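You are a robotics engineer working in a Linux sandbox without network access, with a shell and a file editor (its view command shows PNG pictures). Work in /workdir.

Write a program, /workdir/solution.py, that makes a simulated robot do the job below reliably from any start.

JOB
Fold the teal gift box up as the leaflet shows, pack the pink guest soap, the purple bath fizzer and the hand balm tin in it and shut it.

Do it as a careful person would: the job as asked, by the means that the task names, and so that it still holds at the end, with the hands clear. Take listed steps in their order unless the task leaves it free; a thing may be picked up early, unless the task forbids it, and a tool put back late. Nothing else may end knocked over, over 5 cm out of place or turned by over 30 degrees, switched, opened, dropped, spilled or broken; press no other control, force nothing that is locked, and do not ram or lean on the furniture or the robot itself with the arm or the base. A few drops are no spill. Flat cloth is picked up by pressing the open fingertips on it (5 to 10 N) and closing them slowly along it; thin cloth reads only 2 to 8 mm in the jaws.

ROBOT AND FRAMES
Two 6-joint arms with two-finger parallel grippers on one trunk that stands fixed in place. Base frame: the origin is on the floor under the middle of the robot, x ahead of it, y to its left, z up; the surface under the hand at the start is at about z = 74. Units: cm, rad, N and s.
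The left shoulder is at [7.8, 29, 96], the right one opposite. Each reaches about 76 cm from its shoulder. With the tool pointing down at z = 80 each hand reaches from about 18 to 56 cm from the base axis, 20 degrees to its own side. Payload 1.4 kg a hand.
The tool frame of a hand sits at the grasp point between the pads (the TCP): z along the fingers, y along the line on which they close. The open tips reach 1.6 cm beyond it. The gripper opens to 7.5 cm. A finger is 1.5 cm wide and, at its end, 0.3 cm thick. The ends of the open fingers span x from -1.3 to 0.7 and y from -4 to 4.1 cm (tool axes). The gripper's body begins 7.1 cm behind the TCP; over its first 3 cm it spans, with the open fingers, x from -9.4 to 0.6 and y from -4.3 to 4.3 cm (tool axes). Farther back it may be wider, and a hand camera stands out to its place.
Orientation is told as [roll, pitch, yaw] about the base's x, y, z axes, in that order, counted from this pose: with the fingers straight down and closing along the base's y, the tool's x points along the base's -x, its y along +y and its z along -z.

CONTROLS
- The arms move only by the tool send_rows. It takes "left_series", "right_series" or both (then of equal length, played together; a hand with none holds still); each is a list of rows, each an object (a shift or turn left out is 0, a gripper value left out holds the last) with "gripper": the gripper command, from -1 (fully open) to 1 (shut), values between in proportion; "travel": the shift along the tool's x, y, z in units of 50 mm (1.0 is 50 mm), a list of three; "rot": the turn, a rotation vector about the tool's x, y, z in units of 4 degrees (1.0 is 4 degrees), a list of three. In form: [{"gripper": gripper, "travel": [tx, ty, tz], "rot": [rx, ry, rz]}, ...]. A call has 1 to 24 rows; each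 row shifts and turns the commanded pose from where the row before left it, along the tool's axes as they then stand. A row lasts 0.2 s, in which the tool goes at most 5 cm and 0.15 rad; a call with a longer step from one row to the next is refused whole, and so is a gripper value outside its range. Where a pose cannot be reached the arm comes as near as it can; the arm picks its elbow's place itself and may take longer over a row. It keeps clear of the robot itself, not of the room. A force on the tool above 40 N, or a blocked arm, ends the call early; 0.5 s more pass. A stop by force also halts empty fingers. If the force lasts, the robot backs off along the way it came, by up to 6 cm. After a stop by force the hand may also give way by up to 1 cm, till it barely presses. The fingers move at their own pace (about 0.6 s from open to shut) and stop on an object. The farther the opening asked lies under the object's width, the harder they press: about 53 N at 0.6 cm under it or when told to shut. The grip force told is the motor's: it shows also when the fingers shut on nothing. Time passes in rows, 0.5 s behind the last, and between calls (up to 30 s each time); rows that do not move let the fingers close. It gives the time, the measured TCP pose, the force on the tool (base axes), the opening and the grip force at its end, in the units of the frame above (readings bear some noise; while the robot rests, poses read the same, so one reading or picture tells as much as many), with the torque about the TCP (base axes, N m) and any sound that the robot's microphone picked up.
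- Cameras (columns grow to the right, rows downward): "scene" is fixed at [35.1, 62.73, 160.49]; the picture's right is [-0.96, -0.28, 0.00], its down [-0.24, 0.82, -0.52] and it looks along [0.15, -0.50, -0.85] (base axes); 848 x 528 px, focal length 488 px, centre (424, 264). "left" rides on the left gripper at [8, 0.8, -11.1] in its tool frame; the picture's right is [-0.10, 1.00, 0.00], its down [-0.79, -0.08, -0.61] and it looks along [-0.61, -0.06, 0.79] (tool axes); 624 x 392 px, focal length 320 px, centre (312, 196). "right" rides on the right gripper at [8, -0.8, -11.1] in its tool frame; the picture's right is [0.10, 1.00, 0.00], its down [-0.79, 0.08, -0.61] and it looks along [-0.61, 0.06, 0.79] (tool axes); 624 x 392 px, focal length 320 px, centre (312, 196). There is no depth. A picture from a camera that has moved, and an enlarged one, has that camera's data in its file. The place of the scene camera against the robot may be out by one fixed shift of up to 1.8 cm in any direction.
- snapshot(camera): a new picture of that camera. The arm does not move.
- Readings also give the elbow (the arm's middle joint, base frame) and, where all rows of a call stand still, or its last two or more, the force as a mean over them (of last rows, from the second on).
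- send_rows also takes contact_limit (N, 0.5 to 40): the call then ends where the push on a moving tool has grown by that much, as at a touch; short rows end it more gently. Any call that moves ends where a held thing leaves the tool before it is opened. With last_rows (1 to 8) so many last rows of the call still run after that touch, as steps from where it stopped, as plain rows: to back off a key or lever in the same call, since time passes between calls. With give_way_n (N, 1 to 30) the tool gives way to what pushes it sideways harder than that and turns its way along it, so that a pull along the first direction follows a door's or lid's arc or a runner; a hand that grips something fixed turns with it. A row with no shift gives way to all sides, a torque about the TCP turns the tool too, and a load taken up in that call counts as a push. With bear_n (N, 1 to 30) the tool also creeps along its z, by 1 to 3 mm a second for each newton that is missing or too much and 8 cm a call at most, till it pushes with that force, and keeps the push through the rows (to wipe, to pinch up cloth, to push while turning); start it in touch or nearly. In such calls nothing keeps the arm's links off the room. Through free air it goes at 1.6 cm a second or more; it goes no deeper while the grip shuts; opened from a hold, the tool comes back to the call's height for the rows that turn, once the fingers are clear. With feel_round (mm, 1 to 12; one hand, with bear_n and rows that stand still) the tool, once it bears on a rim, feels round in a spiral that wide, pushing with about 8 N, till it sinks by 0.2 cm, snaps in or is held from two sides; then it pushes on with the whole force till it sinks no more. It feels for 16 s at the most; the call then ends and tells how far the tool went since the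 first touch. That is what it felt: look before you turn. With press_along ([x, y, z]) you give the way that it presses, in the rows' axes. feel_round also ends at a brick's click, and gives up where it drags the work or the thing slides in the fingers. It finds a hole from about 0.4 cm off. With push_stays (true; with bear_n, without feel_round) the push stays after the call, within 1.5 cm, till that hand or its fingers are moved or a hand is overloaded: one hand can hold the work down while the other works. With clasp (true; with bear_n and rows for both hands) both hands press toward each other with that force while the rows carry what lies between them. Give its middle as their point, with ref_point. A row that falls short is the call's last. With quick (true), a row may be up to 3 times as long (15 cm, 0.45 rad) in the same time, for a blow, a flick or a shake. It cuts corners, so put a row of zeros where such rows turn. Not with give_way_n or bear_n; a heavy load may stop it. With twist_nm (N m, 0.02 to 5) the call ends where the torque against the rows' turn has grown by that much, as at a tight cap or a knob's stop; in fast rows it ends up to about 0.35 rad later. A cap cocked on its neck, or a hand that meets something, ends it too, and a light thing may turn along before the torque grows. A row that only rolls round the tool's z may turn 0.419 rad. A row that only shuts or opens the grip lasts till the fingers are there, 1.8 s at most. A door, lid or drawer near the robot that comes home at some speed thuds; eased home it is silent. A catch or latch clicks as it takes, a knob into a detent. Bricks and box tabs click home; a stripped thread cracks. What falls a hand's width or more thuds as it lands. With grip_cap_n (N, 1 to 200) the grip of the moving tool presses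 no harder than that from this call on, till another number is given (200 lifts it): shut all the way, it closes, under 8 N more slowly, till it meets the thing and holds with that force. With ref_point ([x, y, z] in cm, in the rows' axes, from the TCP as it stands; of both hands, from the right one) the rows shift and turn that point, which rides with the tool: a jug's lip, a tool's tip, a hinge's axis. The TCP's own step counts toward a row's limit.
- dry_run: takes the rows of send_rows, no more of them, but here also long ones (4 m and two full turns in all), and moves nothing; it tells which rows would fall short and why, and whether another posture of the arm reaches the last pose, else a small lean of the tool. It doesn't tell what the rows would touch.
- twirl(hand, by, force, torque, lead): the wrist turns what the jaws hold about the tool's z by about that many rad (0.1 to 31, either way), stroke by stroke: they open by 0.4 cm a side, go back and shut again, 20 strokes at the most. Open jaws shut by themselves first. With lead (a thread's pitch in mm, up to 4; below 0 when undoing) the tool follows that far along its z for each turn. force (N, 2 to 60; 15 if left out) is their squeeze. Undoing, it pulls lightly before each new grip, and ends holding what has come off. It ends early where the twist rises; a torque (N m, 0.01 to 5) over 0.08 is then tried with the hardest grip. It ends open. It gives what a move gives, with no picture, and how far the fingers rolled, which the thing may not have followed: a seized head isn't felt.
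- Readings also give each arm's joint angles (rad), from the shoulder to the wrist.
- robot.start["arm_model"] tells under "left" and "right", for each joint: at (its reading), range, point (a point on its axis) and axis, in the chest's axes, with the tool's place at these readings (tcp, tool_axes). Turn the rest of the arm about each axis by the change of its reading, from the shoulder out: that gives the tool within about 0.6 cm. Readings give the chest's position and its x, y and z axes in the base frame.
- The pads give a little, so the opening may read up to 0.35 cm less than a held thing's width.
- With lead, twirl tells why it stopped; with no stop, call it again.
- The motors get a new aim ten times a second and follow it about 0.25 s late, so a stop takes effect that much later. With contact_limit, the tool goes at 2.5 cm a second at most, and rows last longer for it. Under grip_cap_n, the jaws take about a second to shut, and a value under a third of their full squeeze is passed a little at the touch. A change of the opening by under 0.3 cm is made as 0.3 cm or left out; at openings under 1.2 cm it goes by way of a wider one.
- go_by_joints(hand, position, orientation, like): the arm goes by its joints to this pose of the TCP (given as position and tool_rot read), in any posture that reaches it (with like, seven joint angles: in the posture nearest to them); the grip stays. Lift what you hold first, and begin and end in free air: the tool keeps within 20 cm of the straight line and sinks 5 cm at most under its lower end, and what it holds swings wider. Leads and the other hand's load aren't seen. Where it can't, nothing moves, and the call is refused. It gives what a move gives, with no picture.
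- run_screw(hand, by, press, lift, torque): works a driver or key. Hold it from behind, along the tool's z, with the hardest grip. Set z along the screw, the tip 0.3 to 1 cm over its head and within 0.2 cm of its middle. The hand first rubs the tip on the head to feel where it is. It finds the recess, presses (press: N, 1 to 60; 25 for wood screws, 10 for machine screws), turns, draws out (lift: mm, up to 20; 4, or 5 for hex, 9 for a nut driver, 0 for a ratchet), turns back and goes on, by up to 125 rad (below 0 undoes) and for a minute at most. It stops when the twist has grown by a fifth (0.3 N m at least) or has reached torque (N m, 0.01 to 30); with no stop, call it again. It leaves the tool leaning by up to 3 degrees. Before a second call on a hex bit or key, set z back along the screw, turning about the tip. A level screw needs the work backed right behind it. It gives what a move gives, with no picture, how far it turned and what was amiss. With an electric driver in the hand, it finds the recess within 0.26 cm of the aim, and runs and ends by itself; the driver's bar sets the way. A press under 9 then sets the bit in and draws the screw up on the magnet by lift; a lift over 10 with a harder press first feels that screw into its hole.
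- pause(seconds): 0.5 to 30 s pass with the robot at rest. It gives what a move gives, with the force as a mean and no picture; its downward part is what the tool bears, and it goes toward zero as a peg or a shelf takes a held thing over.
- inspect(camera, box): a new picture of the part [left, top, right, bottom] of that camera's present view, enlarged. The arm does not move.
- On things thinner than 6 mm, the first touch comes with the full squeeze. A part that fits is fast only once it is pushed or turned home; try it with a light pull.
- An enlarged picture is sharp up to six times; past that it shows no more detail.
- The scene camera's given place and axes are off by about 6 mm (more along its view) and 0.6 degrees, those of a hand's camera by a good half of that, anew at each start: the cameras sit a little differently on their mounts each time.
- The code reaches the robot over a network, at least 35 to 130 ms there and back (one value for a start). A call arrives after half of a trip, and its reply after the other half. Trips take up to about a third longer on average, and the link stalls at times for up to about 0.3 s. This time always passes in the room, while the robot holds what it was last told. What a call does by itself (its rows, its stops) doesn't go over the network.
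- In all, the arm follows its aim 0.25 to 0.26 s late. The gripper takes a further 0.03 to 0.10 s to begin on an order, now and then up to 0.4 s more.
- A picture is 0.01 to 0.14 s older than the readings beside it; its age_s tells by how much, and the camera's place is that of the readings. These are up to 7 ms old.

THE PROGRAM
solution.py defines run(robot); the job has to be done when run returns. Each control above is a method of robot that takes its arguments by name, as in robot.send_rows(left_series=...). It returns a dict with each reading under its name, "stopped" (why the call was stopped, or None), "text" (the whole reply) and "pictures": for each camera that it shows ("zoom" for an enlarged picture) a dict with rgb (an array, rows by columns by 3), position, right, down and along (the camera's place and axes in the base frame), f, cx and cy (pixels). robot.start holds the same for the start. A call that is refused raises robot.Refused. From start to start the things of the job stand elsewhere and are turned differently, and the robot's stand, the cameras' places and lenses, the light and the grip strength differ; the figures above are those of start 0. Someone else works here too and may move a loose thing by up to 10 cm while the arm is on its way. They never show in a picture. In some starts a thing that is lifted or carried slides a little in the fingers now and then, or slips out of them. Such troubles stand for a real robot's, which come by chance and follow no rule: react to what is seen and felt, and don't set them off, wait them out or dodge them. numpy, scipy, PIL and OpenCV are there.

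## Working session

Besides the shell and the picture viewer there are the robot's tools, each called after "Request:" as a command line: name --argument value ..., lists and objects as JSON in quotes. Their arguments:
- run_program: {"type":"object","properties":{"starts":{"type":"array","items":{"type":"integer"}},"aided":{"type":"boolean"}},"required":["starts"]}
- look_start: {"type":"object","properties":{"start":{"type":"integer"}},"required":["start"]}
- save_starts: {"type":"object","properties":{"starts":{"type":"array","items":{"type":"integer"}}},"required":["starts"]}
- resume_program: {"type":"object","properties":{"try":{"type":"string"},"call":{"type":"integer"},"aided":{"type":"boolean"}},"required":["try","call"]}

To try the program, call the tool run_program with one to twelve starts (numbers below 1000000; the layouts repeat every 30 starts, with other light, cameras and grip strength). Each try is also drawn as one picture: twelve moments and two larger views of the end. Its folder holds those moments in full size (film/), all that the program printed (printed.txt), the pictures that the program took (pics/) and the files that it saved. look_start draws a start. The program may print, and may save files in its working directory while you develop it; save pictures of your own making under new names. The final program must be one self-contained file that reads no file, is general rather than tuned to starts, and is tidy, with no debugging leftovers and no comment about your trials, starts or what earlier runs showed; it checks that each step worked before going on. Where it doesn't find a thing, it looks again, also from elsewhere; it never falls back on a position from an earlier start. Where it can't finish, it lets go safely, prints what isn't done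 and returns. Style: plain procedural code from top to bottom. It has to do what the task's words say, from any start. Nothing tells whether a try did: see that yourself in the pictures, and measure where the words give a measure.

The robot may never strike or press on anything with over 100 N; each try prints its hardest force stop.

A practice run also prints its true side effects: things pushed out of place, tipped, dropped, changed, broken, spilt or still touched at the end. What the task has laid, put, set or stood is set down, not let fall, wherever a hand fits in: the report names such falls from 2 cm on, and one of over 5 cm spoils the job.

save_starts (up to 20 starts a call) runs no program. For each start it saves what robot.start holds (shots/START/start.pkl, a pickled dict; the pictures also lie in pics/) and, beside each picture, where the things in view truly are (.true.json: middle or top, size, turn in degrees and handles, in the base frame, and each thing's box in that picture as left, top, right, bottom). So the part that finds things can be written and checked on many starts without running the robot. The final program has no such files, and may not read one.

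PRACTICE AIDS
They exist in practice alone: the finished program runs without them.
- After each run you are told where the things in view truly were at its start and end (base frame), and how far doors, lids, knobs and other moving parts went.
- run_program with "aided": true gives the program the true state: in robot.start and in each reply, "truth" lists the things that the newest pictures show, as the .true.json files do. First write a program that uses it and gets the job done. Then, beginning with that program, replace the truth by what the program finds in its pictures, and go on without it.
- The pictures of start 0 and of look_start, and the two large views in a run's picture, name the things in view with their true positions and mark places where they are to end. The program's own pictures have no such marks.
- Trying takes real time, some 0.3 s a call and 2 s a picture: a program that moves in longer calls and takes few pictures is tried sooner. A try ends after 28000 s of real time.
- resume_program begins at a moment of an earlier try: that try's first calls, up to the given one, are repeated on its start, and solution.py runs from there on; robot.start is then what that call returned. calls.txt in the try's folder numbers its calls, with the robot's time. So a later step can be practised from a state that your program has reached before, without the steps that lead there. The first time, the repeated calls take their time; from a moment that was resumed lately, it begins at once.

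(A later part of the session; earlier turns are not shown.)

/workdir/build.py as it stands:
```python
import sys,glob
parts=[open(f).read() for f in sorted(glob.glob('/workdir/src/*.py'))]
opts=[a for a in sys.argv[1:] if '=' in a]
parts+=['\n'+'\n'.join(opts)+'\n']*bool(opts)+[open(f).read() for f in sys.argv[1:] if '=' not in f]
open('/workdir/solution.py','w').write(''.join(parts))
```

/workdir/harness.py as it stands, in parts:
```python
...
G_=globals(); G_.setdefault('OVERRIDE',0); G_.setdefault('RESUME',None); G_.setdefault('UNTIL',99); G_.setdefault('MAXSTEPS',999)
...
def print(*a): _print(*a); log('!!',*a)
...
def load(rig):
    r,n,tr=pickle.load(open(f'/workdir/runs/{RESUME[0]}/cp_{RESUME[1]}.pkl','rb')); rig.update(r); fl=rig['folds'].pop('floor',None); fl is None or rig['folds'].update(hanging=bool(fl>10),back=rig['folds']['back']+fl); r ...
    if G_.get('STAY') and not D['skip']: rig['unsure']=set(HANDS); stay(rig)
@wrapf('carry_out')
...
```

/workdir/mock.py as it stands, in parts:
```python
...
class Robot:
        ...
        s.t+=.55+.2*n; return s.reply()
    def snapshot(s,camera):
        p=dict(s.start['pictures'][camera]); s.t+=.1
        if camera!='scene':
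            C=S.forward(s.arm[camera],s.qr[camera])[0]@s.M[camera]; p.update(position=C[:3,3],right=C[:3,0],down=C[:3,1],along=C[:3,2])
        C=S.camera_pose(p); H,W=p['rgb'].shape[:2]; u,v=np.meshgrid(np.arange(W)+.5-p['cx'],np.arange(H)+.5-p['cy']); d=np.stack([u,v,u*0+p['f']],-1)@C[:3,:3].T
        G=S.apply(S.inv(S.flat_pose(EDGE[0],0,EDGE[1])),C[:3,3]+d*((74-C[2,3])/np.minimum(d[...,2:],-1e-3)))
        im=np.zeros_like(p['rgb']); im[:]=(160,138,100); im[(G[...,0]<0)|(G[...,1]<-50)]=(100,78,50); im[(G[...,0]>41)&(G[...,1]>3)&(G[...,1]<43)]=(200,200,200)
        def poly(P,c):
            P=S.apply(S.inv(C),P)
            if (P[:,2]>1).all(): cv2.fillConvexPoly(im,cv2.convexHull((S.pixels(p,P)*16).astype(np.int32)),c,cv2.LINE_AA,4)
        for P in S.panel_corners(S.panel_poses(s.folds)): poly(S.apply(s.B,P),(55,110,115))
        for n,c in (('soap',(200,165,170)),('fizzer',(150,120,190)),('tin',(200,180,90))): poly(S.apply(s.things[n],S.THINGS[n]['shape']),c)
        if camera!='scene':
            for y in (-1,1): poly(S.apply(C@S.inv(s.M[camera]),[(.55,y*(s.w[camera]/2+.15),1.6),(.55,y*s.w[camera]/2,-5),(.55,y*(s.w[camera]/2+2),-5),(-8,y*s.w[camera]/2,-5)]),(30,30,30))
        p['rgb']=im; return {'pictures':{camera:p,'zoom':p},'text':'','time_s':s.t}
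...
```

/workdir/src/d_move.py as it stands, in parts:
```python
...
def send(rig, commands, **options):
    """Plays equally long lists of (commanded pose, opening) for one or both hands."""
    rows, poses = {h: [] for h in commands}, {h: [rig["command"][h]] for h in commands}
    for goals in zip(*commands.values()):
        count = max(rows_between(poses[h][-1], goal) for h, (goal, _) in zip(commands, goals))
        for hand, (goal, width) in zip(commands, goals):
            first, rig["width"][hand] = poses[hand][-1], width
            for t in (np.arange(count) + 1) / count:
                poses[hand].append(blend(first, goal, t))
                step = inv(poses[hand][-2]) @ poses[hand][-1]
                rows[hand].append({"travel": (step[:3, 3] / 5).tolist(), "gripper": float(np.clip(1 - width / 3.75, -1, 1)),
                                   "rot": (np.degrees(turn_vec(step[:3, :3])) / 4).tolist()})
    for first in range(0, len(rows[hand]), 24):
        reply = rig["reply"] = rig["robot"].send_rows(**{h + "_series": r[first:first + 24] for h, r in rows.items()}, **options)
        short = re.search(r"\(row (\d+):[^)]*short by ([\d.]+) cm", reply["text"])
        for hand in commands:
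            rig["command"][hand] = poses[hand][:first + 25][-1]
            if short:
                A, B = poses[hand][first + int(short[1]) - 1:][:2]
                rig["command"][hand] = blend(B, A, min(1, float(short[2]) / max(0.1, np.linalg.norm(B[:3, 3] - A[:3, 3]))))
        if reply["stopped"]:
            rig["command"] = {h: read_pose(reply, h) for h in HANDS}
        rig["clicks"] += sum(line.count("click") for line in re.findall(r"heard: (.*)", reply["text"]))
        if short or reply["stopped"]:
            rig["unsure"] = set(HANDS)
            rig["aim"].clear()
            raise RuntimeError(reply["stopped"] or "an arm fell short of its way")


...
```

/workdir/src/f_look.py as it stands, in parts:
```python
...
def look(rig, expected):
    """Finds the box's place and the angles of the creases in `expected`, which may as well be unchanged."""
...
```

View /workdir/runs/081_start28/film.png

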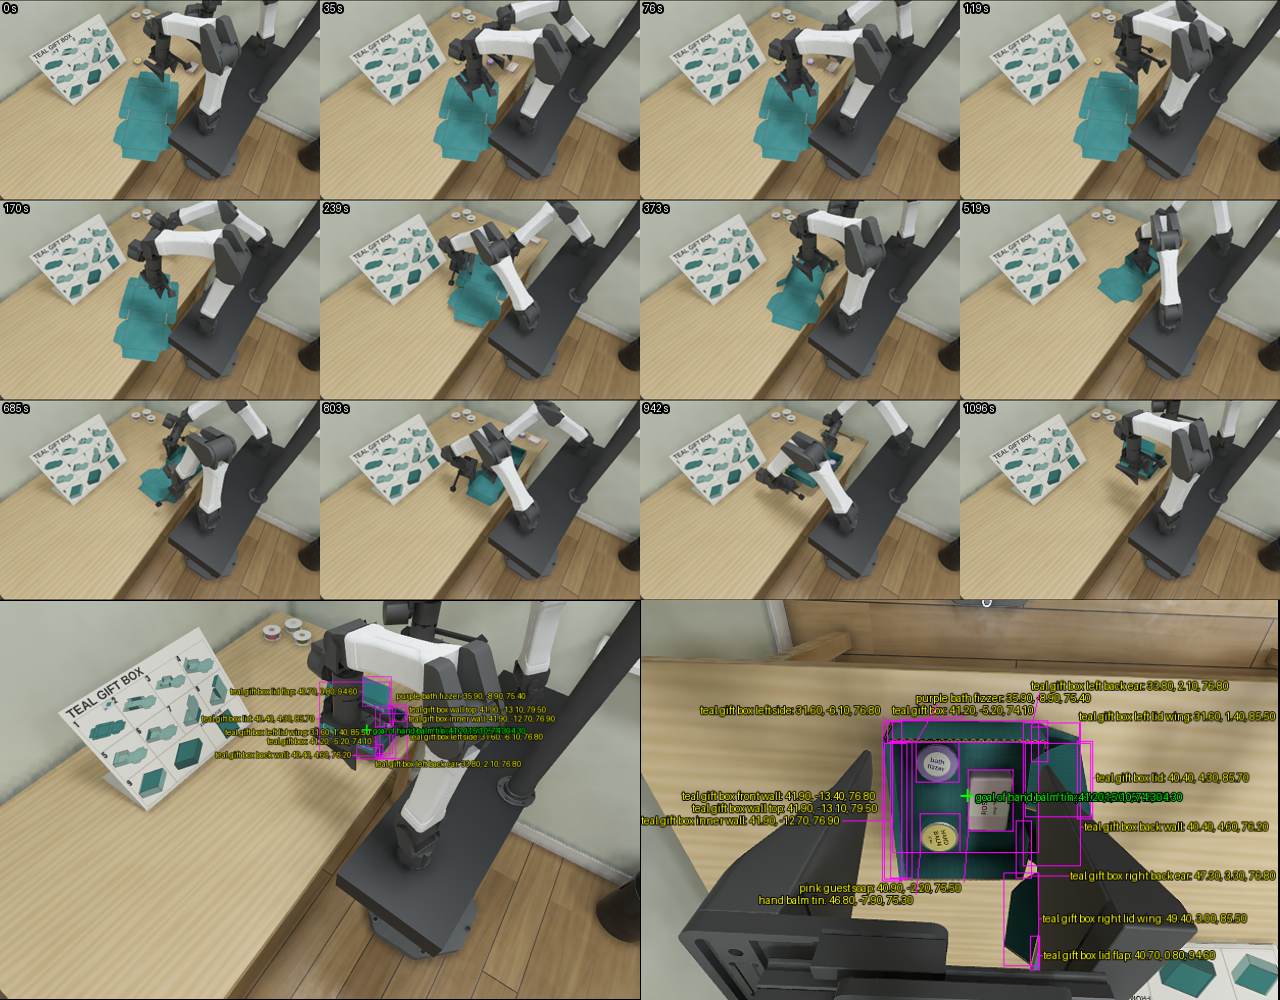

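```bash
cd /workdir && sed -n '425,470p' runs/081_start28/calls.txt | tr '\n' ';' | sed 's/send_rows/R/g; s/snapshot/S/g'; echo; sed -n '385,447p' runs/081_start26/calls.txt | tr '\n' ';' | sed 's/send_rows/R/g; s/snapshot/S/g'; echo;  sed -n '385,420p' runs/081_start23/calls.txt | tr '\n' ';' | sed 's/send_rows/R/g; s/snapshot/S/g'; ls runs/081_start28/pics | tail -5; cat st.sh sm.sh
```

```text
425 917.5 s R;426 917.5 s S;427 919.2 s R;428 921.5 s R;429 925.3 s R;430 927.2 s R;431 928.0 s R;432 929.4 s R;433 932.7 s R;434 932.8 s S;435 935.0 s R;436 935.1 s S;437 935.1 s S;438 939.3 s R;439 942.2 s R;440 947.5 s R;441 948.3 s R;442 949.1 s R;443 949.9 s R;444 950.6 s R;445 951.4 s R;446 952.1 s R;447 952.9 s R;448 953.6 s R;449 955.8 s R;450 958.1 s R;451 959.2 s R;452 960.2 s R;453 961.1 s R;454 962.1 s R;455 963.1 s R;456 963.9 s R;457 964.7 s R;458 965.4 s R;459 967.2 s R;460 968.5 s R;461 970.9 s R;462 974.3 s R;463 974.4 s S;464 974.4 s S;465 979.6 s R;466 982.0 s R;467 985.4 s R;468 986.5 s R;469 988.7 s R;470 991.0 s R;
385 848.4 s R;386 849.4 s R;387 850.8 s R;388 853.4 s R;389 853.5 s S;390 858.2 s R;391 858.3 s S;392 860.0 s R;393 862.4 s R;394 866.0 s R;395 868.0 s R;396 868.8 s R;397 870.2 s R;398 873.6 s R;399 873.8 s S;400 876.0 s R;401 876.1 s S;402 876.2 s S;403 880.7 s R;404 883.1 s R;405 888.6 s R;406 889.4 s R;407 890.4 s R;408 891.2 s R;409 892.0 s R;410 892.8 s R;411 893.6 s R;412 894.4 s R;413 896.7 s R;414 899.2 s R;415 900.5 s R;416 901.6 s R;417 902.6 s R;418 903.6 s R;419 904.6 s R;420 905.5 s R;421 906.3 s R;422 907.1 s R;423 909.0 s R;424 910.4 s R;425 912.8 s R;426 916.3 s R;427 916.4 s S;428 916.5 s S;429 921.9 s R;430 924.9 s R;431 928.3 s R;432 930.5 s R;433 933.1 s R;434 934.6 s R;435 935.6 s R;436 936.6 s R;437 937.6 s R;438 938.7 s R;439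 939.5 s R;440 940.3 s R;441 941.1 s R;442 943.0 s R;443 944.4 s R;444 946.6 s R;445 950.7 s R;446 950.8 s S;447 950.9 s S;
385 856.8 s R;386 858.2 s R;387 861.7 s R;388 861.8 s S;389 864.1 s R;390 864.2 s S;391 864.3 s S;392 868.5 s R;393 870.9 s R;394 876.4 s R;395 877.2 s R;396 878.2 s R;397 879.0 s R;398 879.8 s R;399 881.1 s R;400 882.0 s R;401 882.8 s R;402 885.0 s R;403 887.6 s R;404 888.9 s R;405 889.9 s R;406 890.9 s R;407 891.9 s R;408 892.9 s R;409 893.8 s R;410 894.6 s R;411 895.4 s R;412 897.2 s R;413 898.6 s R;414 901.0 s R;415 904.5 s R;416 904.6 s S;417 904.7 s S;571_right.png
590_left.json
590_left.png
591_right.json
591_right.png
#!/bin/bash
# st.sh RUN CP [lines]
grep -A${3:-14} "^CP $2 " /workdir/runs/$1/steps.txt | cut -c1-170
#!/bin/bash
# short summary of a run: troubles, misses, big look errors
n=$(ls -d /workdir/runs/* | tail -1 | xargs basename | cut -d_ -f1); n=${1:-$n}
python3 - $n <<'P'
import sys,glob,re,os
for d in sorted(glob.glob(f'/workdir/runs/{sys.argv[1]}*')):
    print('==',d.split('/')[-1]); cp='0'; vals=[]; ags=[]
    if not os.path.exists(d+'/log.txt'): print(open(d+'/printed.txt').read()); continue
    L=open(d+'/log.txt').read().split('\n')
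    for l in L:
        if l.startswith('CP'): cp=l.split()[1]+'@'+l.split()[3]
        elif l.startswith('box'): print(' ',l.split(' dq')[0])
        elif l.startswith('!!') or 'MISS' in l or 'FAILED' in l or ('STOP' in l and not(cp[:3]=='4.2' and 'left the' in l)) or ('SOUND' in l and 'click' not in l): print('  ',cp,re.sub(r'; the commanded.*','',l)[:150])
        m=re.match(r' look(\d+) .*ag([\d.]+)(?: err\[(\S+) (\S+)\] (\S+))?(.*)',l)
        if m:
            ags.append(float(m[2]))
            if m[3] and (abs(float(m[3]))>1 or abs(float(m[4]))>1 or abs(float(m[5]))>3): print('  ',cp,l[:120])
            vals+=[v for v in m[6].split() if not v.startswith(('top','inner')) and not(cp[0]=='2' and v[:2] in('fe','be'))]
    print('   strokes',sum('stroke' in l for l in L),'agmin',min(ags,default=0),' '.join(vals))
    if 'Traceback' in open(d+'/printed.txt').read(): print(open(d+'/printed.txt').read()[-600:])
P
```

```bash
cd /workdir && cp solution.py /workdir/old/clean_081.py && python3 build.py harness.py
```

```text
(no output)
```

Request:
run_program --starts '[22,26,28]' --aided true

```text
start 22: the program ran to its end; ended at 898 s after 425 calls; force stops 0; side effects: none; picture: runs/082_start22/film.png
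truly, at the start (base frame, cm): teal gift box middle [48.4, 14.4, 74.1], turned 10.0 degrees; pink guest soap middle [63.4, -15.8, 75.2], turned -111.0 degrees; teal gift box inside top [48.4, 14.6, 74.3], turned 10.0 degrees; purple bath fizzer middle [35.4, -20.5, 75.1], turned -90.0 degrees; hand balm tin middle [54.4, -21.8, 75.0], turned 154.0 degrees; teal gift box left side middle [36.3, 12.3, 74.1], turned to 0.0 degrees (shut 90.0, open 0.0); teal gift box left back ear middle [34.4, 22.9, 74.1], turned to 0.0 degrees (shut 90.0, open 0.0); teal gift box left front ear middle [38.1, 1.7, 74.1], turned to -0.0 degrees (shut 90.0, open 0.0); teal gift box back wall middle [46.5, 25.1, 74.1], turned to -0.0 degrees (shut 90.0, open 0.0); teal gift box front wall middle [50.3, 3.8, 74.1], turned to -0.0 degrees (shut 90.0, open 0.0); teal gift box left lid wing middle [33.6, 33.6, 74.1], turned to 0.0 degrees (shut 90.0, open 0.0); teal gift box wall top middle [50.8, 0.8, 74.1], turned to -0.0 degrees (shut 90.0, open 0.0); teal gift box inner wall middle [51.3, -2.1, 74.1], turned to -0.0 degrees (shut 90.0, open 0.0); teal gift box lid middle [44.7, 35.2, 74.1], turned to 0.0 degrees (shut 90.0, open 0.0); teal gift box right side middle [60.5, 16.6, 74.1], turned to 0.0 degrees (shut 90.0, open 0.0); teal gift box right back ear middle [58.6, 27.1, 74.1], turned to 0.0 degrees (shut 90.0, open 0.0)
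truly, at the end (base frame, cm): teal gift box middle [42.1, -5.3, 74.1], turned 4.0 degrees; teal gift box left lid wing middle [33.2, -5.5, 77.1], turned to 98.0 degrees (shut 90.0, open 0.0); teal gift box left side middle [32.5, -6.0, 76.8], turned to 89.7 degrees (shut 90.0, open 0.0); teal gift box lid middle [42.1, -4.7, 79.1], turned to 94.6 degrees (shut 90.0, open 0.0); teal gift box left back ear middle [34.9, 2.0, 76.8], turned to 89.8 degrees (shut 90.0, open 0.0); teal gift box wall top middle [42.6, -13.2, 79.5], turned to 83.1 degrees (shut 90.0, open 0.0); teal gift box inner wall middle [42.6, -12.8, 76.9], turned to 96.1 degrees (shut 90.0, open 0.0); teal gift box lid flap middle [42.6, -12.4, 76.6], turned to 85.2 degrees (shut 90.0, open 0.0); teal gift box front wall middle [42.7, -13.5, 76.8], turned to 89.5 degrees (shut 90.0, open 0.0); teal gift box back wall middle [41.6, 2.9, 76.8], turned to 87.8 degrees (shut 90.0, open 0.0); teal gift box right side middle [51.8, -4.7, 76.8], turned to 89.7 degrees (shut 90.0, open 0.0)
truly, parts that move: teal gift box left side turns from 90 (shut) to 0 (open) degrees: 0 at the start, 0 to 161.5 on the way, 89.7 at the end; teal gift box left back ear turns from 90 (shut) to 0 (open) degrees: 0 at the start, -78.9 to 146.7 on the way, 89.8 at the end; teal gift box left front ear turns from 90 (shut) to 0 (open) degrees: -0 at the start, -78.9 to 149.5 on the way, 89.6 at the end; teal gift box back wall turns from 90 (shut) to 0 (open) degrees: -0 at the start, -0.9 to 90.5 on the way, 87.8 at the end; teal gift box front wall turns from 90 (shut) to 0 (open) degrees: -0 at the start, -0.6 to 90.5 on the way, 89.5 at the end; teal gift box left lid wing turns from 90 (shut) to 0 (open) degrees: 0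 at the start, 0 to 172 on the way, 98 at the end; teal gift box wall top turns from 90 (shut) to 0 (open) degrees: -0 at the start, -0.1 to 96.7 on the way, 83.1 at the end; teal gift box inner wall turns from 90 (shut) to 0 (open) degrees: -0 at the start, -0 to 108.7 on the way, 96.1 at the end
The box is folded, packed and shut.

start 26: the program ran to its end; ended at 897 s after 410 calls; force stops 0; side effects: none; picture: runs/082_start26/film.png
truly, at the start (base frame, cm): teal gift box middle [50.8, 4.2, 74.1], turned 9.0 degrees; pink guest soap middle [41.8, -34.9, 75.2], turned 50.0 degrees; teal gift box inside top [50.7, 4.4, 74.3], turned 9.0 degrees; purple bath fizzer middle [25.2, -24.2, 75.1], turned 33.0 degrees; hand balm tin middle [59.9, -20.6, 75.0], turned 75.0 degrees; teal gift box left side middle [38.6, 2.3, 74.1], turned to 0.0 degrees (shut 90.0, open 0.0); teal gift box left back ear middle [36.9, 12.9, 74.1], turned to 0.0 degrees (shut 90.0, open 0.0); teal gift box left front ear middle [40.3, -8.3, 74.1], turned to -0.0 degrees (shut 90.0, open 0.0); teal gift box left lid wing middle [36.3, 23.7, 74.1], turned to 0.0 degrees (shut 90.0, open 0.0); teal gift box back wall middle [49.1, 14.9, 74.1], turned to -0.0 degrees (shut 90.0, open 0.0); teal gift box inner wall middle [53.4, -12.3, 74.1], turned to -0.0 degrees (shut 90.0, open 0.0); teal gift box wall top middle [52.9, -9.4, 74.1], turned to -0.0 degrees (shut 90.0, open 0.0); teal gift box lid middle [47.5, 25.1, 74.1], turned to 0.0 degrees (shut 90.0, open 0.0); teal gift box front wall middle [52.4, -6.5, 74.1], turned to -0.0 degrees (shut 90.0, open 0.0); teal gift box lid flap middle [46.0, 34.8, 74.1], turned to 0.0 degrees (shut 90.0, open 0.0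); teal gift box right back ear middle [61.2, 16.7, 74.1], turned to 0.0 degrees (shut 90.0, open 0.0)
truly, at the end (base frame, cm): teal gift box left lid wing middle [32.4, -6.1, 77.1], turned to 97.5 degrees (shut 90.0, open 0.0); teal gift box left side middle [31.7, -6.6, 76.8], turned to 89.7 degrees (shut 90.0, open 0.0); teal gift box lid middle [41.3, -5.4, 79.1], turned to 94.6 degrees (shut 90.0, open 0.0); teal gift box left back ear middle [34.3, 1.4, 76.8], turned to 89.5 degrees (shut 90.0, open 0.0); teal gift box wall top middle [41.7, -14.0, 79.5], turned to 85.8 degrees (shut 90.0, open 0.0); teal gift box inner wall middle [41.7, -13.6, 76.9], turned to 93.4 degrees (shut 90.0, open 0.0); teal gift box lid flap middle [41.7, -13.2, 76.6], turned to 85.1 degrees (shut 90.0, open 0.0); teal gift box front wall middle [41.8, -14.3, 76.8], turned to 89.5 degrees (shut 90.0, open 0.0); teal gift box back wall middle [41.0, 2.1, 76.8], turned to 87.8 degrees (shut 90.0, open 0.0); teal gift box right side middle [51.0, -5.7, 76.8], turned to 89.7 degrees (shut 90.0, open 0.0)
truly, parts that move: teal gift box left side turns from 90 (shut) to 0 (open) degrees: 0 at the start, 0 to 161.7 on the way, 89.7 at the end; teal gift box left back ear turns from 90 (shut) to 0 (open) degrees: 0 at the start, -78.9 to 159.1 on the way, 89.5 at the end; teal gift box left front ear turns from 90 (shut) to 0 (open) degrees: -0 at the start, -78.9 to 147.8 on the way, 89.6 at the end; teal gift box left lid wing turns from 90 (shut) to 0 (open) degrees: 0 at the start, 0 to 171 on the way, 97.5 at the end; teal gift box back wall turns from 90 (shut) to 0 (open) degrees: -0 at the start, -1.1 to 90.5 on the way, 87.8 at the end; teal gift box inner wall turns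 from 90 (shut) to 0 (open) degrees: -0 at the start, -0 to 108.2 on the way, 93.4 at the end; teal gift box wall top turns from 90 (shut) to 0 (open) degrees: -0 at the start, -0.1 to 97.2 on the way, 85.8 at the end; teal gift box lid turns from 90 (shut) to 0 (open) degrees: 0 at the start, -1 to 94.7 on the way, 94.6 at the end
The box is folded, packed and shut.

start 28: the program ran to its end; ended at 967 s after 455 calls; force stops 0; side effects: none; picture: runs/082_start28/film.png
truly, at the start (base frame, cm): teal gift box middle [39.7, 27.4, 74.1], turned 31.0 degrees; pink guest soap middle [34.3, -5.8, 75.2], turned -86.0 degrees; teal gift box inside top [39.6, 27.5, 74.3], turned 31.0 degrees; purple bath fizzer middle [47.7, -1.5, 75.1], turned 93.0 degrees; hand balm tin middle [63.7, 10.9, 75.0], turned 24.0 degrees; teal gift box left side middle [29.2, 21.0, 74.1], turned to 0.0 degrees (shut 90.0, open 0.0); teal gift box left back ear middle [23.6, 30.2, 74.1], turned to 0.0 degrees (shut 90.0, open 0.0); teal gift box left front ear middle [34.8, 11.8, 74.1], turned to -0.0 degrees (shut 90.0, open 0.0); teal gift box back wall middle [34.1, 36.6, 74.1], turned to -0.0 degrees (shut 90.0, open 0.0); teal gift box front wall middle [45.3, 18.1, 74.1], turned to -0.0 degrees (shut 90.0, open 0.0); teal gift box wall top middle [46.9, 15.5, 74.1], turned to -0.0 degrees (shut 90.0, open 0.0); teal gift box inner wall middle [48.4, 13.0, 74.1], turned to -0.0 degrees (shut 90.0, open 0.0); teal gift box left lid wing middle [19.0, 39.9, 74.1], turned to 0.0 degrees (shut 90.0, open 0.0); teal gift box right side middle [50.3, 33.7, 74.1], turned to -0.0 degrees (shut 90.0, open 0.0); teal gift box lid middle [28.8, 45.5, 74.1],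 turned to -0.0 degrees (shut 90.0, open 0.0); teal gift box right back ear middle [44.7, 42.9, 74.1], turned to 0.0 degrees (shut 90.0, open 0.0)
truly, at the end (base frame, cm): teal gift box left lid wing middle [32.4, -6.0, 77.1], turned to 98.4 degrees (shut 90.0, open 0.0); teal gift box left side middle [31.7, -6.5, 76.8], turned to 89.7 degrees (shut 90.0, open 0.0); teal gift box lid middle [41.3, -5.3, 79.2], turned to 94.4 degrees (shut 90.0, open 0.0); teal gift box left back ear middle [34.2, 1.5, 76.8], turned to 89.5 degrees (shut 90.0, open 0.0); teal gift box wall top middle [41.8, -13.8, 79.5], turned to 84.3 degrees (shut 90.0, open 0.0); teal gift box inner wall middle [41.7, -13.4, 76.9], turned to 94.9 degrees (shut 90.0, open 0.0); teal gift box lid flap middle [41.7, -13.0, 76.7], turned to 85.4 degrees (shut 90.0, open 0.0); teal gift box front wall middle [41.8, -14.1, 76.8], turned to 89.5 degrees (shut 90.0, open 0.0); teal gift box back wall middle [40.9, 2.3, 76.8], turned to 87.8 degrees (shut 90.0, open 0.0); teal gift box right side middle [51.0, -5.4, 76.8], turned to 89.7 degrees (shut 90.0, open 0.0)
truly, parts that move: teal gift box left side turns from 90 (shut) to 0 (open) degrees: 0 at the start, 0 to 161.6 on the way, 89.7 at the end; teal gift box left back ear turns from 90 (shut) to 0 (open) degrees: 0 at the start, -78.9 to 157.5 on the way, 89.5 at the end; teal gift box left front ear turns from 90 (shut) to 0 (open) degrees: -0 at the start, -78.9 to 147.6 on the way, 89.6 at the end; teal gift box back wall turns from 90 (shut) to 0 (open) degrees: -0 at the start, -0.9 to 90.5 on the way, 87.8 at the end; teal gift box front wall turns from 90 (shut) to 0 (open) degrees: -0 at the start, -0.1 to 90.5 on the way, 89.5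 at the end; teal gift box wall top turns from 90 (shut) to 0 (open) degrees: -0 at the start, -0.2 to 97.1 on the way, 84.3 at the end; teal gift box inner wall turns from 90 (shut) to 0 (open) degrees: -0 at the start, -0 to 104.8 on the way, 94.9 at the end; teal gift box left lid wing turns from 90 (shut) to 0 (open) degrees: 0 at the start, 0 to 172 on the way, 98.4 at the end
Trouble with starting a crease of the lid: stopped in row 7 (right hand): the held thing left the tool; the commanded pose is now the measured one.
The box is folded, packed and shut.
```

```bash
cd /workdir && ./sm.sh 082; ./st.sh 082_start28 7.1 30
```

```text
== 082_start22
  box [48.2 13.9] 9 off [-0.2 -0.5 -1.] edge 28.5 -7.0
   7.1@400 !! The box is folded, packed and shut.
   strokes 2 agmin 0.95 side-=90/91 side+=94/92 be+=83/80 fe-=80/81 fe+=81/81 be-=83/81 front=89/90 back=28/26 wing-=101/99 wing+=107/99 flap=64/59 back=87/88 lid=92/95 flap=86/85
== 082_start26
  box [50.9 4.7] 9 off [0.1 0.5 0.3] edge 20.0 0.0
   7.1@383 !! The box is folded, packed and shut.
   strokes 3 agmin 0.96 side-=92/92 side+=95/92 be+=84/81 fe-=80/81 fe+=81/81 be-=88/85 front=91/90 back=27/29 wing-=101/98 wing+=102/99 flap=66/63 back=92/88 lid=88/95 flap=61/85
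== 082_start28
  box [40.3 27.3] 31 off [0.6 -0.1 -0.3] edge 26.3 3.5
   5.1@269  STOP 600.9 stopped in row 7 (right hand): the held thing left the tool
   5.1@269 !! Trouble with starting a crease of the lid: stopped in row 7 (right hand): the held thing left the tool
   7.1@429 !! The box is folded, packed and shut.
   strokes 3 agmin 0.92 side-=90/91 side+=94/92 be+=82/80 fe-=79/81 fe+=80/81 be-=87/83 front=90/90 back=29/29 wing-=100/99 wing+=102/100 flap=68/64 back=88/88 lid=92/94 flap=86/85
CP 7.1 call 429 t929 the lid
 936 raise_lid:15 L[-0.1 26.5 4.8] F[-0. -0.7 -0.] R[0. -11.1 -0.1] F[0.3 2.4 -12.5] box[0.3 0.3] -0 t0 
 942 raise_lid:17 L[-0. 8.6 12.3] F[-0. -2. -0.7] box[0.3 0.3] -0 t0 be-=89 back=85 lid=9
 943 push_over:10 L[-0.2 7.2 11.7] F[-0. -1.7 -0.6] box[0.3 0.2] -0 t0 back=90 lid=10
 944 push_over:10 L[0.1 6.5 11.1] F[-0.4 -2.9 -1.4] box[0.3 0.2] -0 t0 lid=19
 944 push_over:10 L[0. 5.7 10.7] F[-0.6 -3.3 -2.] box[0.3 0.2] -0 t0 lid=27
 945 push_over:10 L[-0. 4.8 10.2] F[-0.4 -3.3 -2.1] box[0.3 0.2] -0 t0 lid=38 be+=90
 946 push_over:10 L[-0. 3.9 9.5] F[-0.1 -2.9 -2.6] box[0.3 0.2] -0 t0 lid=50
 947 push_over:10 L[-0.1 3.2 8.4] F[-0.2 -2. -2.6] box[0.3 0.2] -0 t0 lid=63
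 949 raise_lid:20 R[-0.2 -12.7 1.8] F[-0.1 0.1 0.3] box[0.3 0.2] -0 t0 
 951 shut_lid:15 R[-0.1 -10.1 9.7] F[0. 0.4 -0.6] box[0.3 0.3] -0 t0 
 952 shut_lid:18 R[-0. -8.1 9.1] F[0.1 2.2 -2.] L[-0.1 3.2 8.2] F[-0.2 -1.7 -2.3] box[0.3 0.3] -0 t0 lid=67 flap=72
 953 shut_lid:18 R[0. -6.8 8.3] F[0. 3.8 -2.3] L[-0. 3.2 8.1] F[-0.3 -1.8 -2.2] box[0.3 0.3] -0 t0 flap=101
 954 shut_lid:18 R[-0. -5.8 7.7] F[0. 4.7 -2.5] L[-0. 3.3 7.9] F[-0.2 -2.7 -2.3] box[0.3 0.3] -0 t0 back=88 lid=72 flap=122
 955 shut_lid:18 R[-0. -5.8 6.6] F[0.1 4. -1.4] L[0. 3.3 7.5] F[-0.4 -3.4 -3.9] box[0.3 0.3] -0 t0 lid=78
 956 shut_lid:18 R[-0. -6.1 5.3] F[0. 4. -0.9] L[-0. 3.2 7.1] F[-0.3 -3.6 -5.5] box[0.3 0.4] -0 t0 lid=83 flap=117
 957 shut_lid:18 R[-0. -6.3 5.] F[0. 3.7 -0.3] L[0. 3.1 6.9] F[-0.2 -4.4 -7.5] box[0.3 0.4] -0 t0 
 958 shut_lid:18 R[-0.1 -6.5 4.3] F[-0.1 3.1 0.8] L[0. 2.9 6.7] F[-0.3 -3.7 -9.3] box[0.3 0.4] -0 t0 lid=85 flap=113
 958 shut_lid:18 R[-0.1 -6.5 4.4] F[0.1 2.7 0.4] L[0. 2.9 6.7] F[-0.2 -3.9 -10.3] box[0.3 0.3] -0 t0 
 960 shut_lid:19 R[-0.3 -12.1 8.6] F[0.4 -0.2 1.1] box[0.3 0.2] -0 t0 lid=95 flap=85
 962 shut_lid:20 L[0.2 2.9 6.] F[-0.5 -1.6 -14.2] box[0.3 0.2] -0 t0 
 964 shut_lid:21 L[-0. 14.1 15.3] F[-0.4 1.1 1.2] box[0.3 0.2] -0 t0 
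 look455 [41.5 -6.4] 3 ag0.92 err[-0.2 -0.2] 0.0 back=88/88 lid=92/94 flap=86/85
!! The box is folded, packed and shut.
END wall 1654 cpu 27
```

```bash
cd /workdir && python3 - <<'EOF'
s=open('harness.py').read()
s=s.replace("    if G_.get('STAY') and not D['skip']:","    if G_.get('RELOOK') and not D['skip']: rig['reply']=rig['robot'].start; look(rig,RELOOK if isinstance(RELOOK,dict) else {})\n    if G_.get('STAY') and not D['skip']:")
open('harness.py','w').write(s)
EOF
python3 build.py "RESUME=('082_start28','7.0')" RELOOK=1 harness.py
```

```text
(no output)
```

Request:
resume_program --try "081_start28" --call 437 --aided true

```text
start 28: the program ran to its end; ended at 1119 s after 112 calls; force stops 0; side effects: none; picture: runs/083_start28/film.png
truly, at the start (base frame, cm): teal gift box middle [39.7, 27.4, 74.1], turned 31.0 degrees; pink guest soap middle [34.3, -5.8, 75.2], turned -86.0 degrees; teal gift box inside top [39.6, 27.5, 74.3], turned 31.0 degrees; purple bath fizzer middle [47.7, -1.5, 75.1], turned 93.0 degrees; hand balm tin middle [63.7, 10.9, 75.0], turned 24.0 degrees; teal gift box left side middle [29.2, 21.0, 74.1], turned to 0.0 degrees (shut 90.0, open 0.0); teal gift box left back ear middle [23.6, 30.2, 74.1], turned to 0.0 degrees (shut 90.0, open 0.0); teal gift box left front ear middle [34.8, 11.8, 74.1], turned to -0.0 degrees (shut 90.0, open 0.0); teal gift box back wall middle [34.1, 36.6, 74.1], turned to -0.0 degrees (shut 90.0, open 0.0); teal gift box front wall middle [45.3, 18.1, 74.1], turned to -0.0 degrees (shut 90.0, open 0.0); teal gift box wall top middle [46.9, 15.5, 74.1], turned to -0.0 degrees (shut 90.0, open 0.0); teal gift box inner wall middle [48.4, 13.0, 74.1], turned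 to -0.0 degrees (shut 90.0, open 0.0); teal gift box left lid wing middle [19.0, 39.9, 74.1], turned to 0.0 degrees (shut 90.0, open 0.0); teal gift box right side middle [50.3, 33.7, 74.1], turned to -0.0 degrees (shut 90.0, open 0.0); teal gift box lid middle [28.8, 45.5, 74.1], turned to -0.0 degrees (shut 90.0, open 0.0); teal gift box right back ear middle [44.7, 42.9, 74.1], turned to 0.0 degrees (shut 90.0, open 0.0)
truly, at the end (base frame, cm): teal gift box middle [41.4, -4.3, 74.1], turned 6.0 degrees; pink guest soap middle [41.0, -1.3, 75.5], turned -175.0 degrees; teal gift box inside top [41.3, -4.2, 74.3], turned 6.0 degrees; purple bath fizzer middle [36.1, -8.2, 75.4], turned 83.0 degrees; hand balm tin middle [46.9, -7.1, 75.3], turned 17.0 degrees; teal gift box left lid wing middle [31.3, 2.2, 85.5], turned to 87.9 degrees (shut 90.0, open 0.0); teal gift box lid flap middle [40.7, 1.6, 94.5], turned to 38.3 degrees (shut 90.0, open 0.0); teal gift box left side middle [31.7, -5.4, 76.8], turned to 89.2 degrees (shut 90.0, open 0.0); teal gift box lid middle [40.3, 5.2, 85.7], turned to 52.9 degrees (shut 90.0, open 0.0); teal gift box wall top middle [42.2, -12.2, 79.5], turned to 84.8 degrees (shut 90.0, open 0.0); teal gift box left back ear middle [33.8, 2.9, 76.8], turned to 86.7 degrees (shut 90.0, open 0.0); teal gift box inner wall middle [42.1, -11.8, 76.9], turned to 94.4 degrees (shut 90.0, open 0.0); teal gift box front wall middle [42.2, -12.5, 76.8], turned to 89.5 degrees (shut 90.0, open 0.0); teal gift box right lid wing middle [49.4, 4.1, 85.5], turned to 98.5 degrees (shut 90.0, open 0.0); teal gift box back wall middle [40.3, 5.4, 76.2], turned to 51.1 degrees (shut 90.0, open 0.0); teal gift box right back ear middle [47.2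, 4.3, 76.8], turned to 86.6 degrees (shut 90.0, open 0.0)
truly, parts that move: teal gift box left side turns from 90 (shut) to 0 (open) degrees: 0 at the start, 0 to 161.6 on the way, 89.2 at the end; teal gift box left back ear turns from 90 (shut) to 0 (open) degrees: 0 at the start, -78.9 to 159.3 on the way, 86.7 at the end; teal gift box left front ear turns from 90 (shut) to 0 (open) degrees: -0 at the start, -78.9 to 151.9 on the way, 89.6 at the end; teal gift box back wall turns from 90 (shut) to 0 (open) degrees: -0 at the start, -1 to 90.6 on the way, 51.1 at the end; teal gift box front wall turns from 90 (shut) to 0 (open) degrees: -0 at the start, -0.6 to 90.6 on the way, 89.5 at the end; teal gift box wall top turns from 90 (shut) to 0 (open) degrees: -0 at the start, -0.1 to 97.4 on the way, 84.8 at the end; teal gift box inner wall turns from 90 (shut) to 0 (open) degrees: -0 at the start, -0 to 107.9 on the way, 94.4 at the end; teal gift box left lid wing turns from 90 (shut) to 0 (open) degrees: 0 at the start, 0 to 172 on the way, 87.9 at the end
Trouble with the lid: back at 42 degrees, lid at 64 degrees.
Trouble with the lid: back at 43 degrees, lid at 63 degrees.
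Trouble with the lid: back at 45 degrees, lid at 60 degrees.
Trouble with the lid: back at 45 degrees, lid at 59 degrees.
Stopped, since the lid didn't work. Not done: shutting the box.
```

```bash
cd /workdir && ./st.sh 083_start28 7.1 44 | grep -v push_over | sed 's/ t0//; s/shut_lid/s/'; grep look runs/083_start28/log.txt
```

```text
CP 7.1 call 432 t937 the lid
 944 raise_lid:15 L[-0. 26.7 4.3] F[-0.2 -1.5 -1.2] R[0.3 -11. -0.2] F[0.5 1.8 -11.6] box[0.3 0.4] 1 side-=89 be-=82 fe-=90 back=26 front=90 top=85 inner=95 wing-=99 s
 950 raise_lid:17 L[0. 8.7 12.5] F[-0.4 -2.5 -1.8] box[0.3 0.4] 1 be-=89 back=85 lid=9 be+=89
 958 raise_lid:20 R[-0.1 -12.4 1.8] F[0.8 -0.5 0.5] box[0.2 0.3] 1 
 961 s:15 R[0. -9.9 9.6] F[0.4 0.2 -0.3] box[0.2 0.2] 1 
 962 s:18 R[0. -7.5 9.2] F[0.3 1.1 -1.5] L[0.1 2.8 7.9] F[-0.8 -0.2 -1.7] box[0.2 0.2] 1 
 963 s:18 R[0.1 -6.9 8.7] F[0.5 4.8 -4.2] L[-0.1 3.1 7.8] F[-0.6 -1.2 -1.4] box[0.3 0.5] 1 back=86 lid=78 flap=71
 964 s:18 R[0.2 -5.9 8.] F[0.3 5.5 -3.3] L[-0.2 3.2 7.7] F[-0.5 -2.3 -2.] box[0.2 1.6] 2 lid=80
 965 s:18 R[0.3 -5.8 7.1] F[0.3 4.8 -2.5] L[-0.1 3.2 7.3] F[-0.5 -3.2 -3.6] box[0.3 1.9] 2 lid=83 flap=64
 966 s:18 R[0.3 -5.8 6.2] F[0.3 4.6 -2.5] L[-0.1 3.3 6.7] F[-0.5 -3.7 -4.8] box[0.3 2.1] 2 lid=88 flap=43
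 966 s:18 R[0.3 -5.8 6.1] F[0.2 4.4 -2.6] L[-0.1 3.2 6.6] F[-0.6 -4.1 -6.7] box[0.3 2.1] 2 flap=36
 967 s:18 R[0.3 -5.8 6.] F[0.4 4. -3.5] L[-0.1 3.2 6.6] F[-0.2 -5. -9.] box[0.3 2.1] 2 flap=31
 968 s:18 R[0.3 -5.9 6.] F[0.6 3.7 -4.2] L[-0.1 3.2 6.5] F[-0.3 -5. -10.7] box[0.3 2.1] 2 back=88
 970 s:19 R[0. -11.8 9.] F[0.4 -0.2 0.3] box[0.3 2.1] 2 be-=93 back=90 be+=93
 971 s:20 L[-0.1 2.8 6.5] F[-0. -2.9 -15.5] box[0.3 2.1] 2 flap=20
 973 s:21 L[-0. 14.3 15.4] F[-0.1 -0.3 0.5] box[0.3 2.] 2 back=51 lid=52 be+=86 flap=45
 look459 [41.7 -4.3] 5 ag0.91 err[-0.1 -0.3] 0.3 back=42/51 lid=64/52 flap=14/45
!! Trouble with the lid: back at 42 degrees, lid at 64 degrees.
 985 raise_lid:15 L[0.2 15.8 7.] F[-0.8 -1.3 -1.7] R[0.2 -10.9 -0.1] F[0.6 2. -11.9] box[0.2 0.4] -0 be-=86
 988 raise_lid:17 L[-0.2 7.1 6.3] F[-0.5 -3.7 -5.9] box[0.1 0.3] -0 be-=90 back=90 lid=75 be+=90
 992 raise_lid:20 R[-0.1 -12.5 1.7] F[0.9 -0.5 0.9] box[0.1 -0.1] -0 lid=75 flap=49
 994 s:15 R[0.2 -9.9 9.7] F[0.3 0.2 -0.6] box[0.1 0.4] -0 
 995 s:18 R[0.2 -7.5 9.4] F[0.5 1.7 -2.4] L[-0.2 4.2 7.3] F[-0.4 -1.4 -0.7] box[0.1 0.4] -0 
 996 s:18 R[0.2 -6.1 8.9] F[0.3 3.1 -2.8] L[-0.2 4. 7.3] F[-0.3 -1.5 -0.5] box[0.2 0.9] 1 back=86 lid=80
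 997 s:18 R[0.1 -4.4 8.4] F[0.3 2.5 -1.7] L[-0.1 4. 7.4] F[-0.6 -1.7 -1.] box[0.1 2.5] 1 lid=82
 998 s:18 R[0.2 -4.5 7.3] F[0.2 2. -1.5] L[0.1 3.9 6.8] F[-1. -1.5 -2.2] box[0.1 2.5] 1 lid=86
 999 s:18 R[0.2 -4.3 6.6] F[0.7 1.8 -1.6] L[-0.1 3.6 6.6] F[-0.6 -1.8 -3.6] box[0.1 2.5] 1 back=88 lid=88 flap=36
 1000 s:18 R[0.2 -4.4 6.5] F[0.7 1.5 -1.4] L[-0.1 3.5 6.4] F[-0.5 -2. -5.5] box[0.1 2.5] 1 back=90 flap=32
 1001 s:18 R[0.2 -4.5 6.3] F[0.5 1.2 -2.8] L[-0. 3.4 6.5] F[-0.7 -2.2 -7.9] box[0.1 2.5] 1 be-=92 be+=92 flap=27
 1002 s:18 R[0.2 -4.4 6.1] F[0.6 0.5 -2.5] L[-0. 3.4 6.4] F[-0.5 -2.2 -9.] box[0.1 2.5] 1 flap=22
 1003 s:19 R[-0. -11.9 8.9] F[0.4 -0.2 0.1] box[0.1 2.5] 1 
 1005 s:20 L[0.1 3.5 6.4] F[-0.6 -1.8 -15.4] box[0.1 2.5] 1 flap=18
 1007 s:21 L[-0.1 14.3 15.4] F[-0.2 -0. 0.4] box[0.1 2.5] 1 be-=87 back=51 lid=52 flap=41
 look479 [41.5 -2.8] 6 ag0.89 err[-0.2 -0.4] 0.2 back=43/51 lid=63/52 flap=16/41
!! Trouble with the lid: back at 43 degrees, lid at 63 degrees.
 1019 pinch:3 R[-9.7 2.9 4.1] F[0.9 1.8 -4.] box[0.2 0.4] -0 back=44 lid=55 be+=86 flap=44
 grip right 0.24
 look432 [41.7 -6.] 3 ag0.93 err[-0.3 -0.3] -0.5
 look459 [41.7 -4.3] 5 ag0.91 err[-0.1 -0.3] 0.3 back=42/51 lid=64/52 flap=14/45
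 look479 [41.5 -2.8] 6 ag0.89 err[-0.2 -0.4] 0.2 back=43/51 lid=63/52 flap=16/41
 look490 [41.7 -4.8] 6 ag0.89 err[-0.2 -0.2] 0.9 lid=63/51 flap=16/44
 look510 [41.5 -3.1] 7 ag0.90 err[-0.1 -0.3] 0.1 back=45/51 lid=60/53 flap=17/38
 look521 [41.7 -4.9] 5 ag0.91 err[-0.1 -0.1] 0.5 wing-=100/87 flap=17/42
 look541 [41.7 -5.] 6 ag0.91 err[-0.2 -0.6] 0.4 back=45/51 wing-=100/88 lid=59/53 flap=15/38
```

```bash
cd /workdir && cat > lidstat.py <<'EOF'
import re,glob,sys,numpy as np
def vec(s): return np.array([float(x) for x in s.split()])
for d in sorted(glob.glob('/workdir/runs/*/steps.txt')):
    if int(d.split('/')[3][:3])<int(sys.argv[1]): continue
    A={}; L=None; out=[]; on=False; k=0
    for l in open(d):
        if l.startswith('CP 7.1'): on=True
        if 'look' not in l[:6]:
            for n,v in re.findall(r'(\w+[+-]?)=(-?\d+)(?= |$)',l.strip()): A[n]=int(v)
        if not on: continue
        m=re.search(r'L\[([^\]]*)\]',l); r=re.search(r'R\[([^\]]*)\]',l); b=re.search(r'box\[([^\]]*)\]',l)
        if m: L=vec(m[1])
        if 'raise_lid' in l: k=0
        if 'shut_lid' in l:
            k+=1; tot=A['back']+A['lid']-90; bv=vec(b[1])[1]
            ez=5.43+15.3*np.cos(np.radians(tot))+4.45*np.cos(np.radians(tot+A['flap']))
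            if k==1: out.append(f"| tip{np.degrees(np.arctan2(8.15-L[1],L[2]-5.43)):.0f} r{np.hypot(8.15-L[1],L[2]-5.43):.1f} lid{tot} fl{A['flap']} b{bv:.1f}")
            if k in(2,4,9) and r: out.append(f"[{tot} {A['flap']} up{vec(r[1])[2]-ez:.1f}]")
            if k==9: out.append(f"ez{ez:.1f} b{bv:.1f}")
        if l.startswith('!!'): out.append('OK' if 'shut.' in l else 'X')
    if out: print(d.split('/')[3][:3],d.split('/')[3][9:],*out[:14])
EOF
python3 lidstat.py 70
```

```text
070 37 | tip62 r6.1 lid66 fl58 b0.3 [66 72 up0.7] [70 120 up1.4] [85 111 up1.8] ez2.5 b0.5 OK
071 48 | tip63 r6.2 lid65 fl61 b0.1 [65 77 up0.6] [71 122 up1.6] [83 113 up1.4] ez3.0 b0.7 OK
072 34 | tip57 r5.7 lid58 fl56 b0.1 [60 70 up-1.5] [60 118 up-1.4] [79 115 up-0.0] ez4.0 b0.0 OK
072 39 | tip66 r5.9 lid68 fl63 b-0.1 [70 68 up1.7] [73 112 up1.9] [84 106 up2.4] ez2.6 b1.1 OK
072 42 | tip65 r5.8 lid68 fl61 b0.2 [68 66 up1.1] [73 87 up2.6] [85 105 up2.5] ez2.4 b0.8 OK
072 43 | tip61 r6.2 lid65 fl67 b0.3 [65 73 up0.6] [71 121 up1.7] [85 111 up1.9] ez2.5 b0.7 OK
072 46 | tip61 r6.0 lid67 fl63 b0.2 [67 69 up1.1] [71 118 up1.7] [83 112 up1.5] ez3.0 b0.7 OK
073 31 | tip64 r6.4 lid68 fl59 b0.2 [68 67 up1.1] [72 88 up2.2] [84 102 up2.2] ez2.6 b1.0 X | tip77 r2.1 lid93 fl85 b0.4 [93 85 up8.8] [93 85 up7.7] [93 87 up4.9] ez0.2 b0.4 OK
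073 32 | tip61 r6.2 lid64 fl68 b0.3 [64 76 up0.2] [69 125 up1.0] [85 112 up1.6] ez2.5 b0.4 OK
073 35 | tip63 r6.2 lid65 fl66 b0.3 [67 74 up1.2] [70 119 up1.5] [85 110 up2.0] ez2.5 b0.9 OK
073 38 | tip60 r6.3 lid64 fl56 b-0.0 [64 76 up-0.3] [61 125 up-0.9] [78 114 up-0.1] ez4.3 b-0.0 OK
073 41 | tip62 r6.5 lid64 fl56 b0.3 [64 75 up-0.1] [62 121 up-0.8] [80 113 up0.5] ez3.8 b0.2 OK
073 45 | tip63 r6.0 lid68 fl57 b-0.0 [68 72 up1.3] [72 90 up2.2] [92 85 up4.6] ez0.5 b1.3 X | tip78 r2.3 lid92 fl85 b0.3 [92 85 up8.5] [92 85 up7.7] [92 85 up4.6] ez0.5 b0.2 X | tip78 r2.2 lid93 fl85 b0.2 [93 85 up8.9]
074 60 | tip60 r6.2 lid62 fl58 b0.4 [62 74 up-0.7] [62 121 up-0.6] [80 113 up0.5] ez3.8 b0.3 OK
074 63 | tip58 r6.4 lid61 fl56 b0.2 [61 68 up-1.5] [61 118 up-1.3] [77 114 up-0.5] ez4.5 b0.2 OK
074 66 | tip60 r6.2 lid62 fl57 b0.0 [62 78 up-0.6] [60 124 up-1.0] [84 112 up1.2] ez2.8 b0.0 OK
074 70 | tip61 r6.3 lid64 fl60 b0.1 [67 75 up1.3] [71 122 up1.8] [85 110 up1.9] ez2.5 b0.8 OK
074 74 | tip60 r6.3 lid61 fl58 b0.0 [61 79 up-1.2] [59 123 up-1.5] [80 113 up0.0] ez3.8 b-0.1 OK
074 77 | tip60 r6.5 lid61 fl60 b-0.1 [61 80 up-0.8] [61 123 up-0.7] [84 112 up1.4] ez2.8 b-0.1 OK
074 79 | tip63 r6.2 lid65 fl58 b0.1 [65 75 up0.5] [69 117 up1.1] [85 104 up2.5] ez2.4 b1.2 OK
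075 105 | tip61 r6.1 lid65 fl58 b-0.0 [65 77 up0.5] [69 125 up1.1] [82 114 up0.8] ez3.3 b0.2 OK
075 61 | tip56 r6.4 lid59 fl60 b0.1 [59 76 up-1.5] [59 124 up-1.2] [79 113 up-0.3] ez4.0 b-0.1 OK
075 68 | tip63 r6.0 lid68 fl56 b0.0 [69 62 up1.4] [73 88 up2.9] [85 108 up2.3] ez2.4 b0.5 OK
075 69 | tip62 r6.1 lid62 fl60 b-0.1 [62 82 up-0.1] [59 127 up-1.0] [78 114 up0.0] ez4.3 b-0.2 OK
075 72 | tip58 r6.4 lid60 fl56 b0.3 [60 73 up-1.2] [60 119 up-1.1] [82 114 up0.9] ez3.3 b0.3 OK
075 75 | tip64 r6.3 lid67 fl58 b0.0 [67 68 up0.8] [73 109 up2.1] [86 100 up2.8] ez2.1 b1.2 OK
075 78 | tip58 r6.3 lid61 fl63 b0.1 [61 81 up-0.6] [61 127 up-0.6] [83 112 up1.0] ez3.0 b-0.0 OK
075 93 | tip65 r6.6 lid67 fl60 b0.2 [67 73 up1.0] [73 106 up2.2] [84 99 up2.6] ez2.6 b1.7 OK
082 22 | tip59 r6.6 lid63 fl59 b0.4 [65 77 up0.6] [70 120 up1.4] [84 112 up1.4] ez2.8 b0.7 OK
082 26 | tip61 r6.2 lid64 fl63 b0.1 [64 79 up0.5] [66 122 up0.7] [84 113 up1.5] ez2.8 b0.6 OK
082 28 | tip59 r5.8 lid63 fl65 b0.3 [67 72 up1.1] [70 122 up1.4] [83 113 up1.4] ez3.0 b0.3 OK
083 28 | tip65 r5.9 lid72 fl62 b0.2 [72 62 up2.1] [76 71 up2.6] [86 31 up1.5] ez4.5 b2.1 X | tip68 r3.8 lid75 fl49 b0.4 [75 49 up2.5] [78 49 up2.5] [88 22 up1.7] ez4.4 b2.5 X | tip70 r4.2 lid77 fl44 b0.4 [75 44 up2.3]
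```

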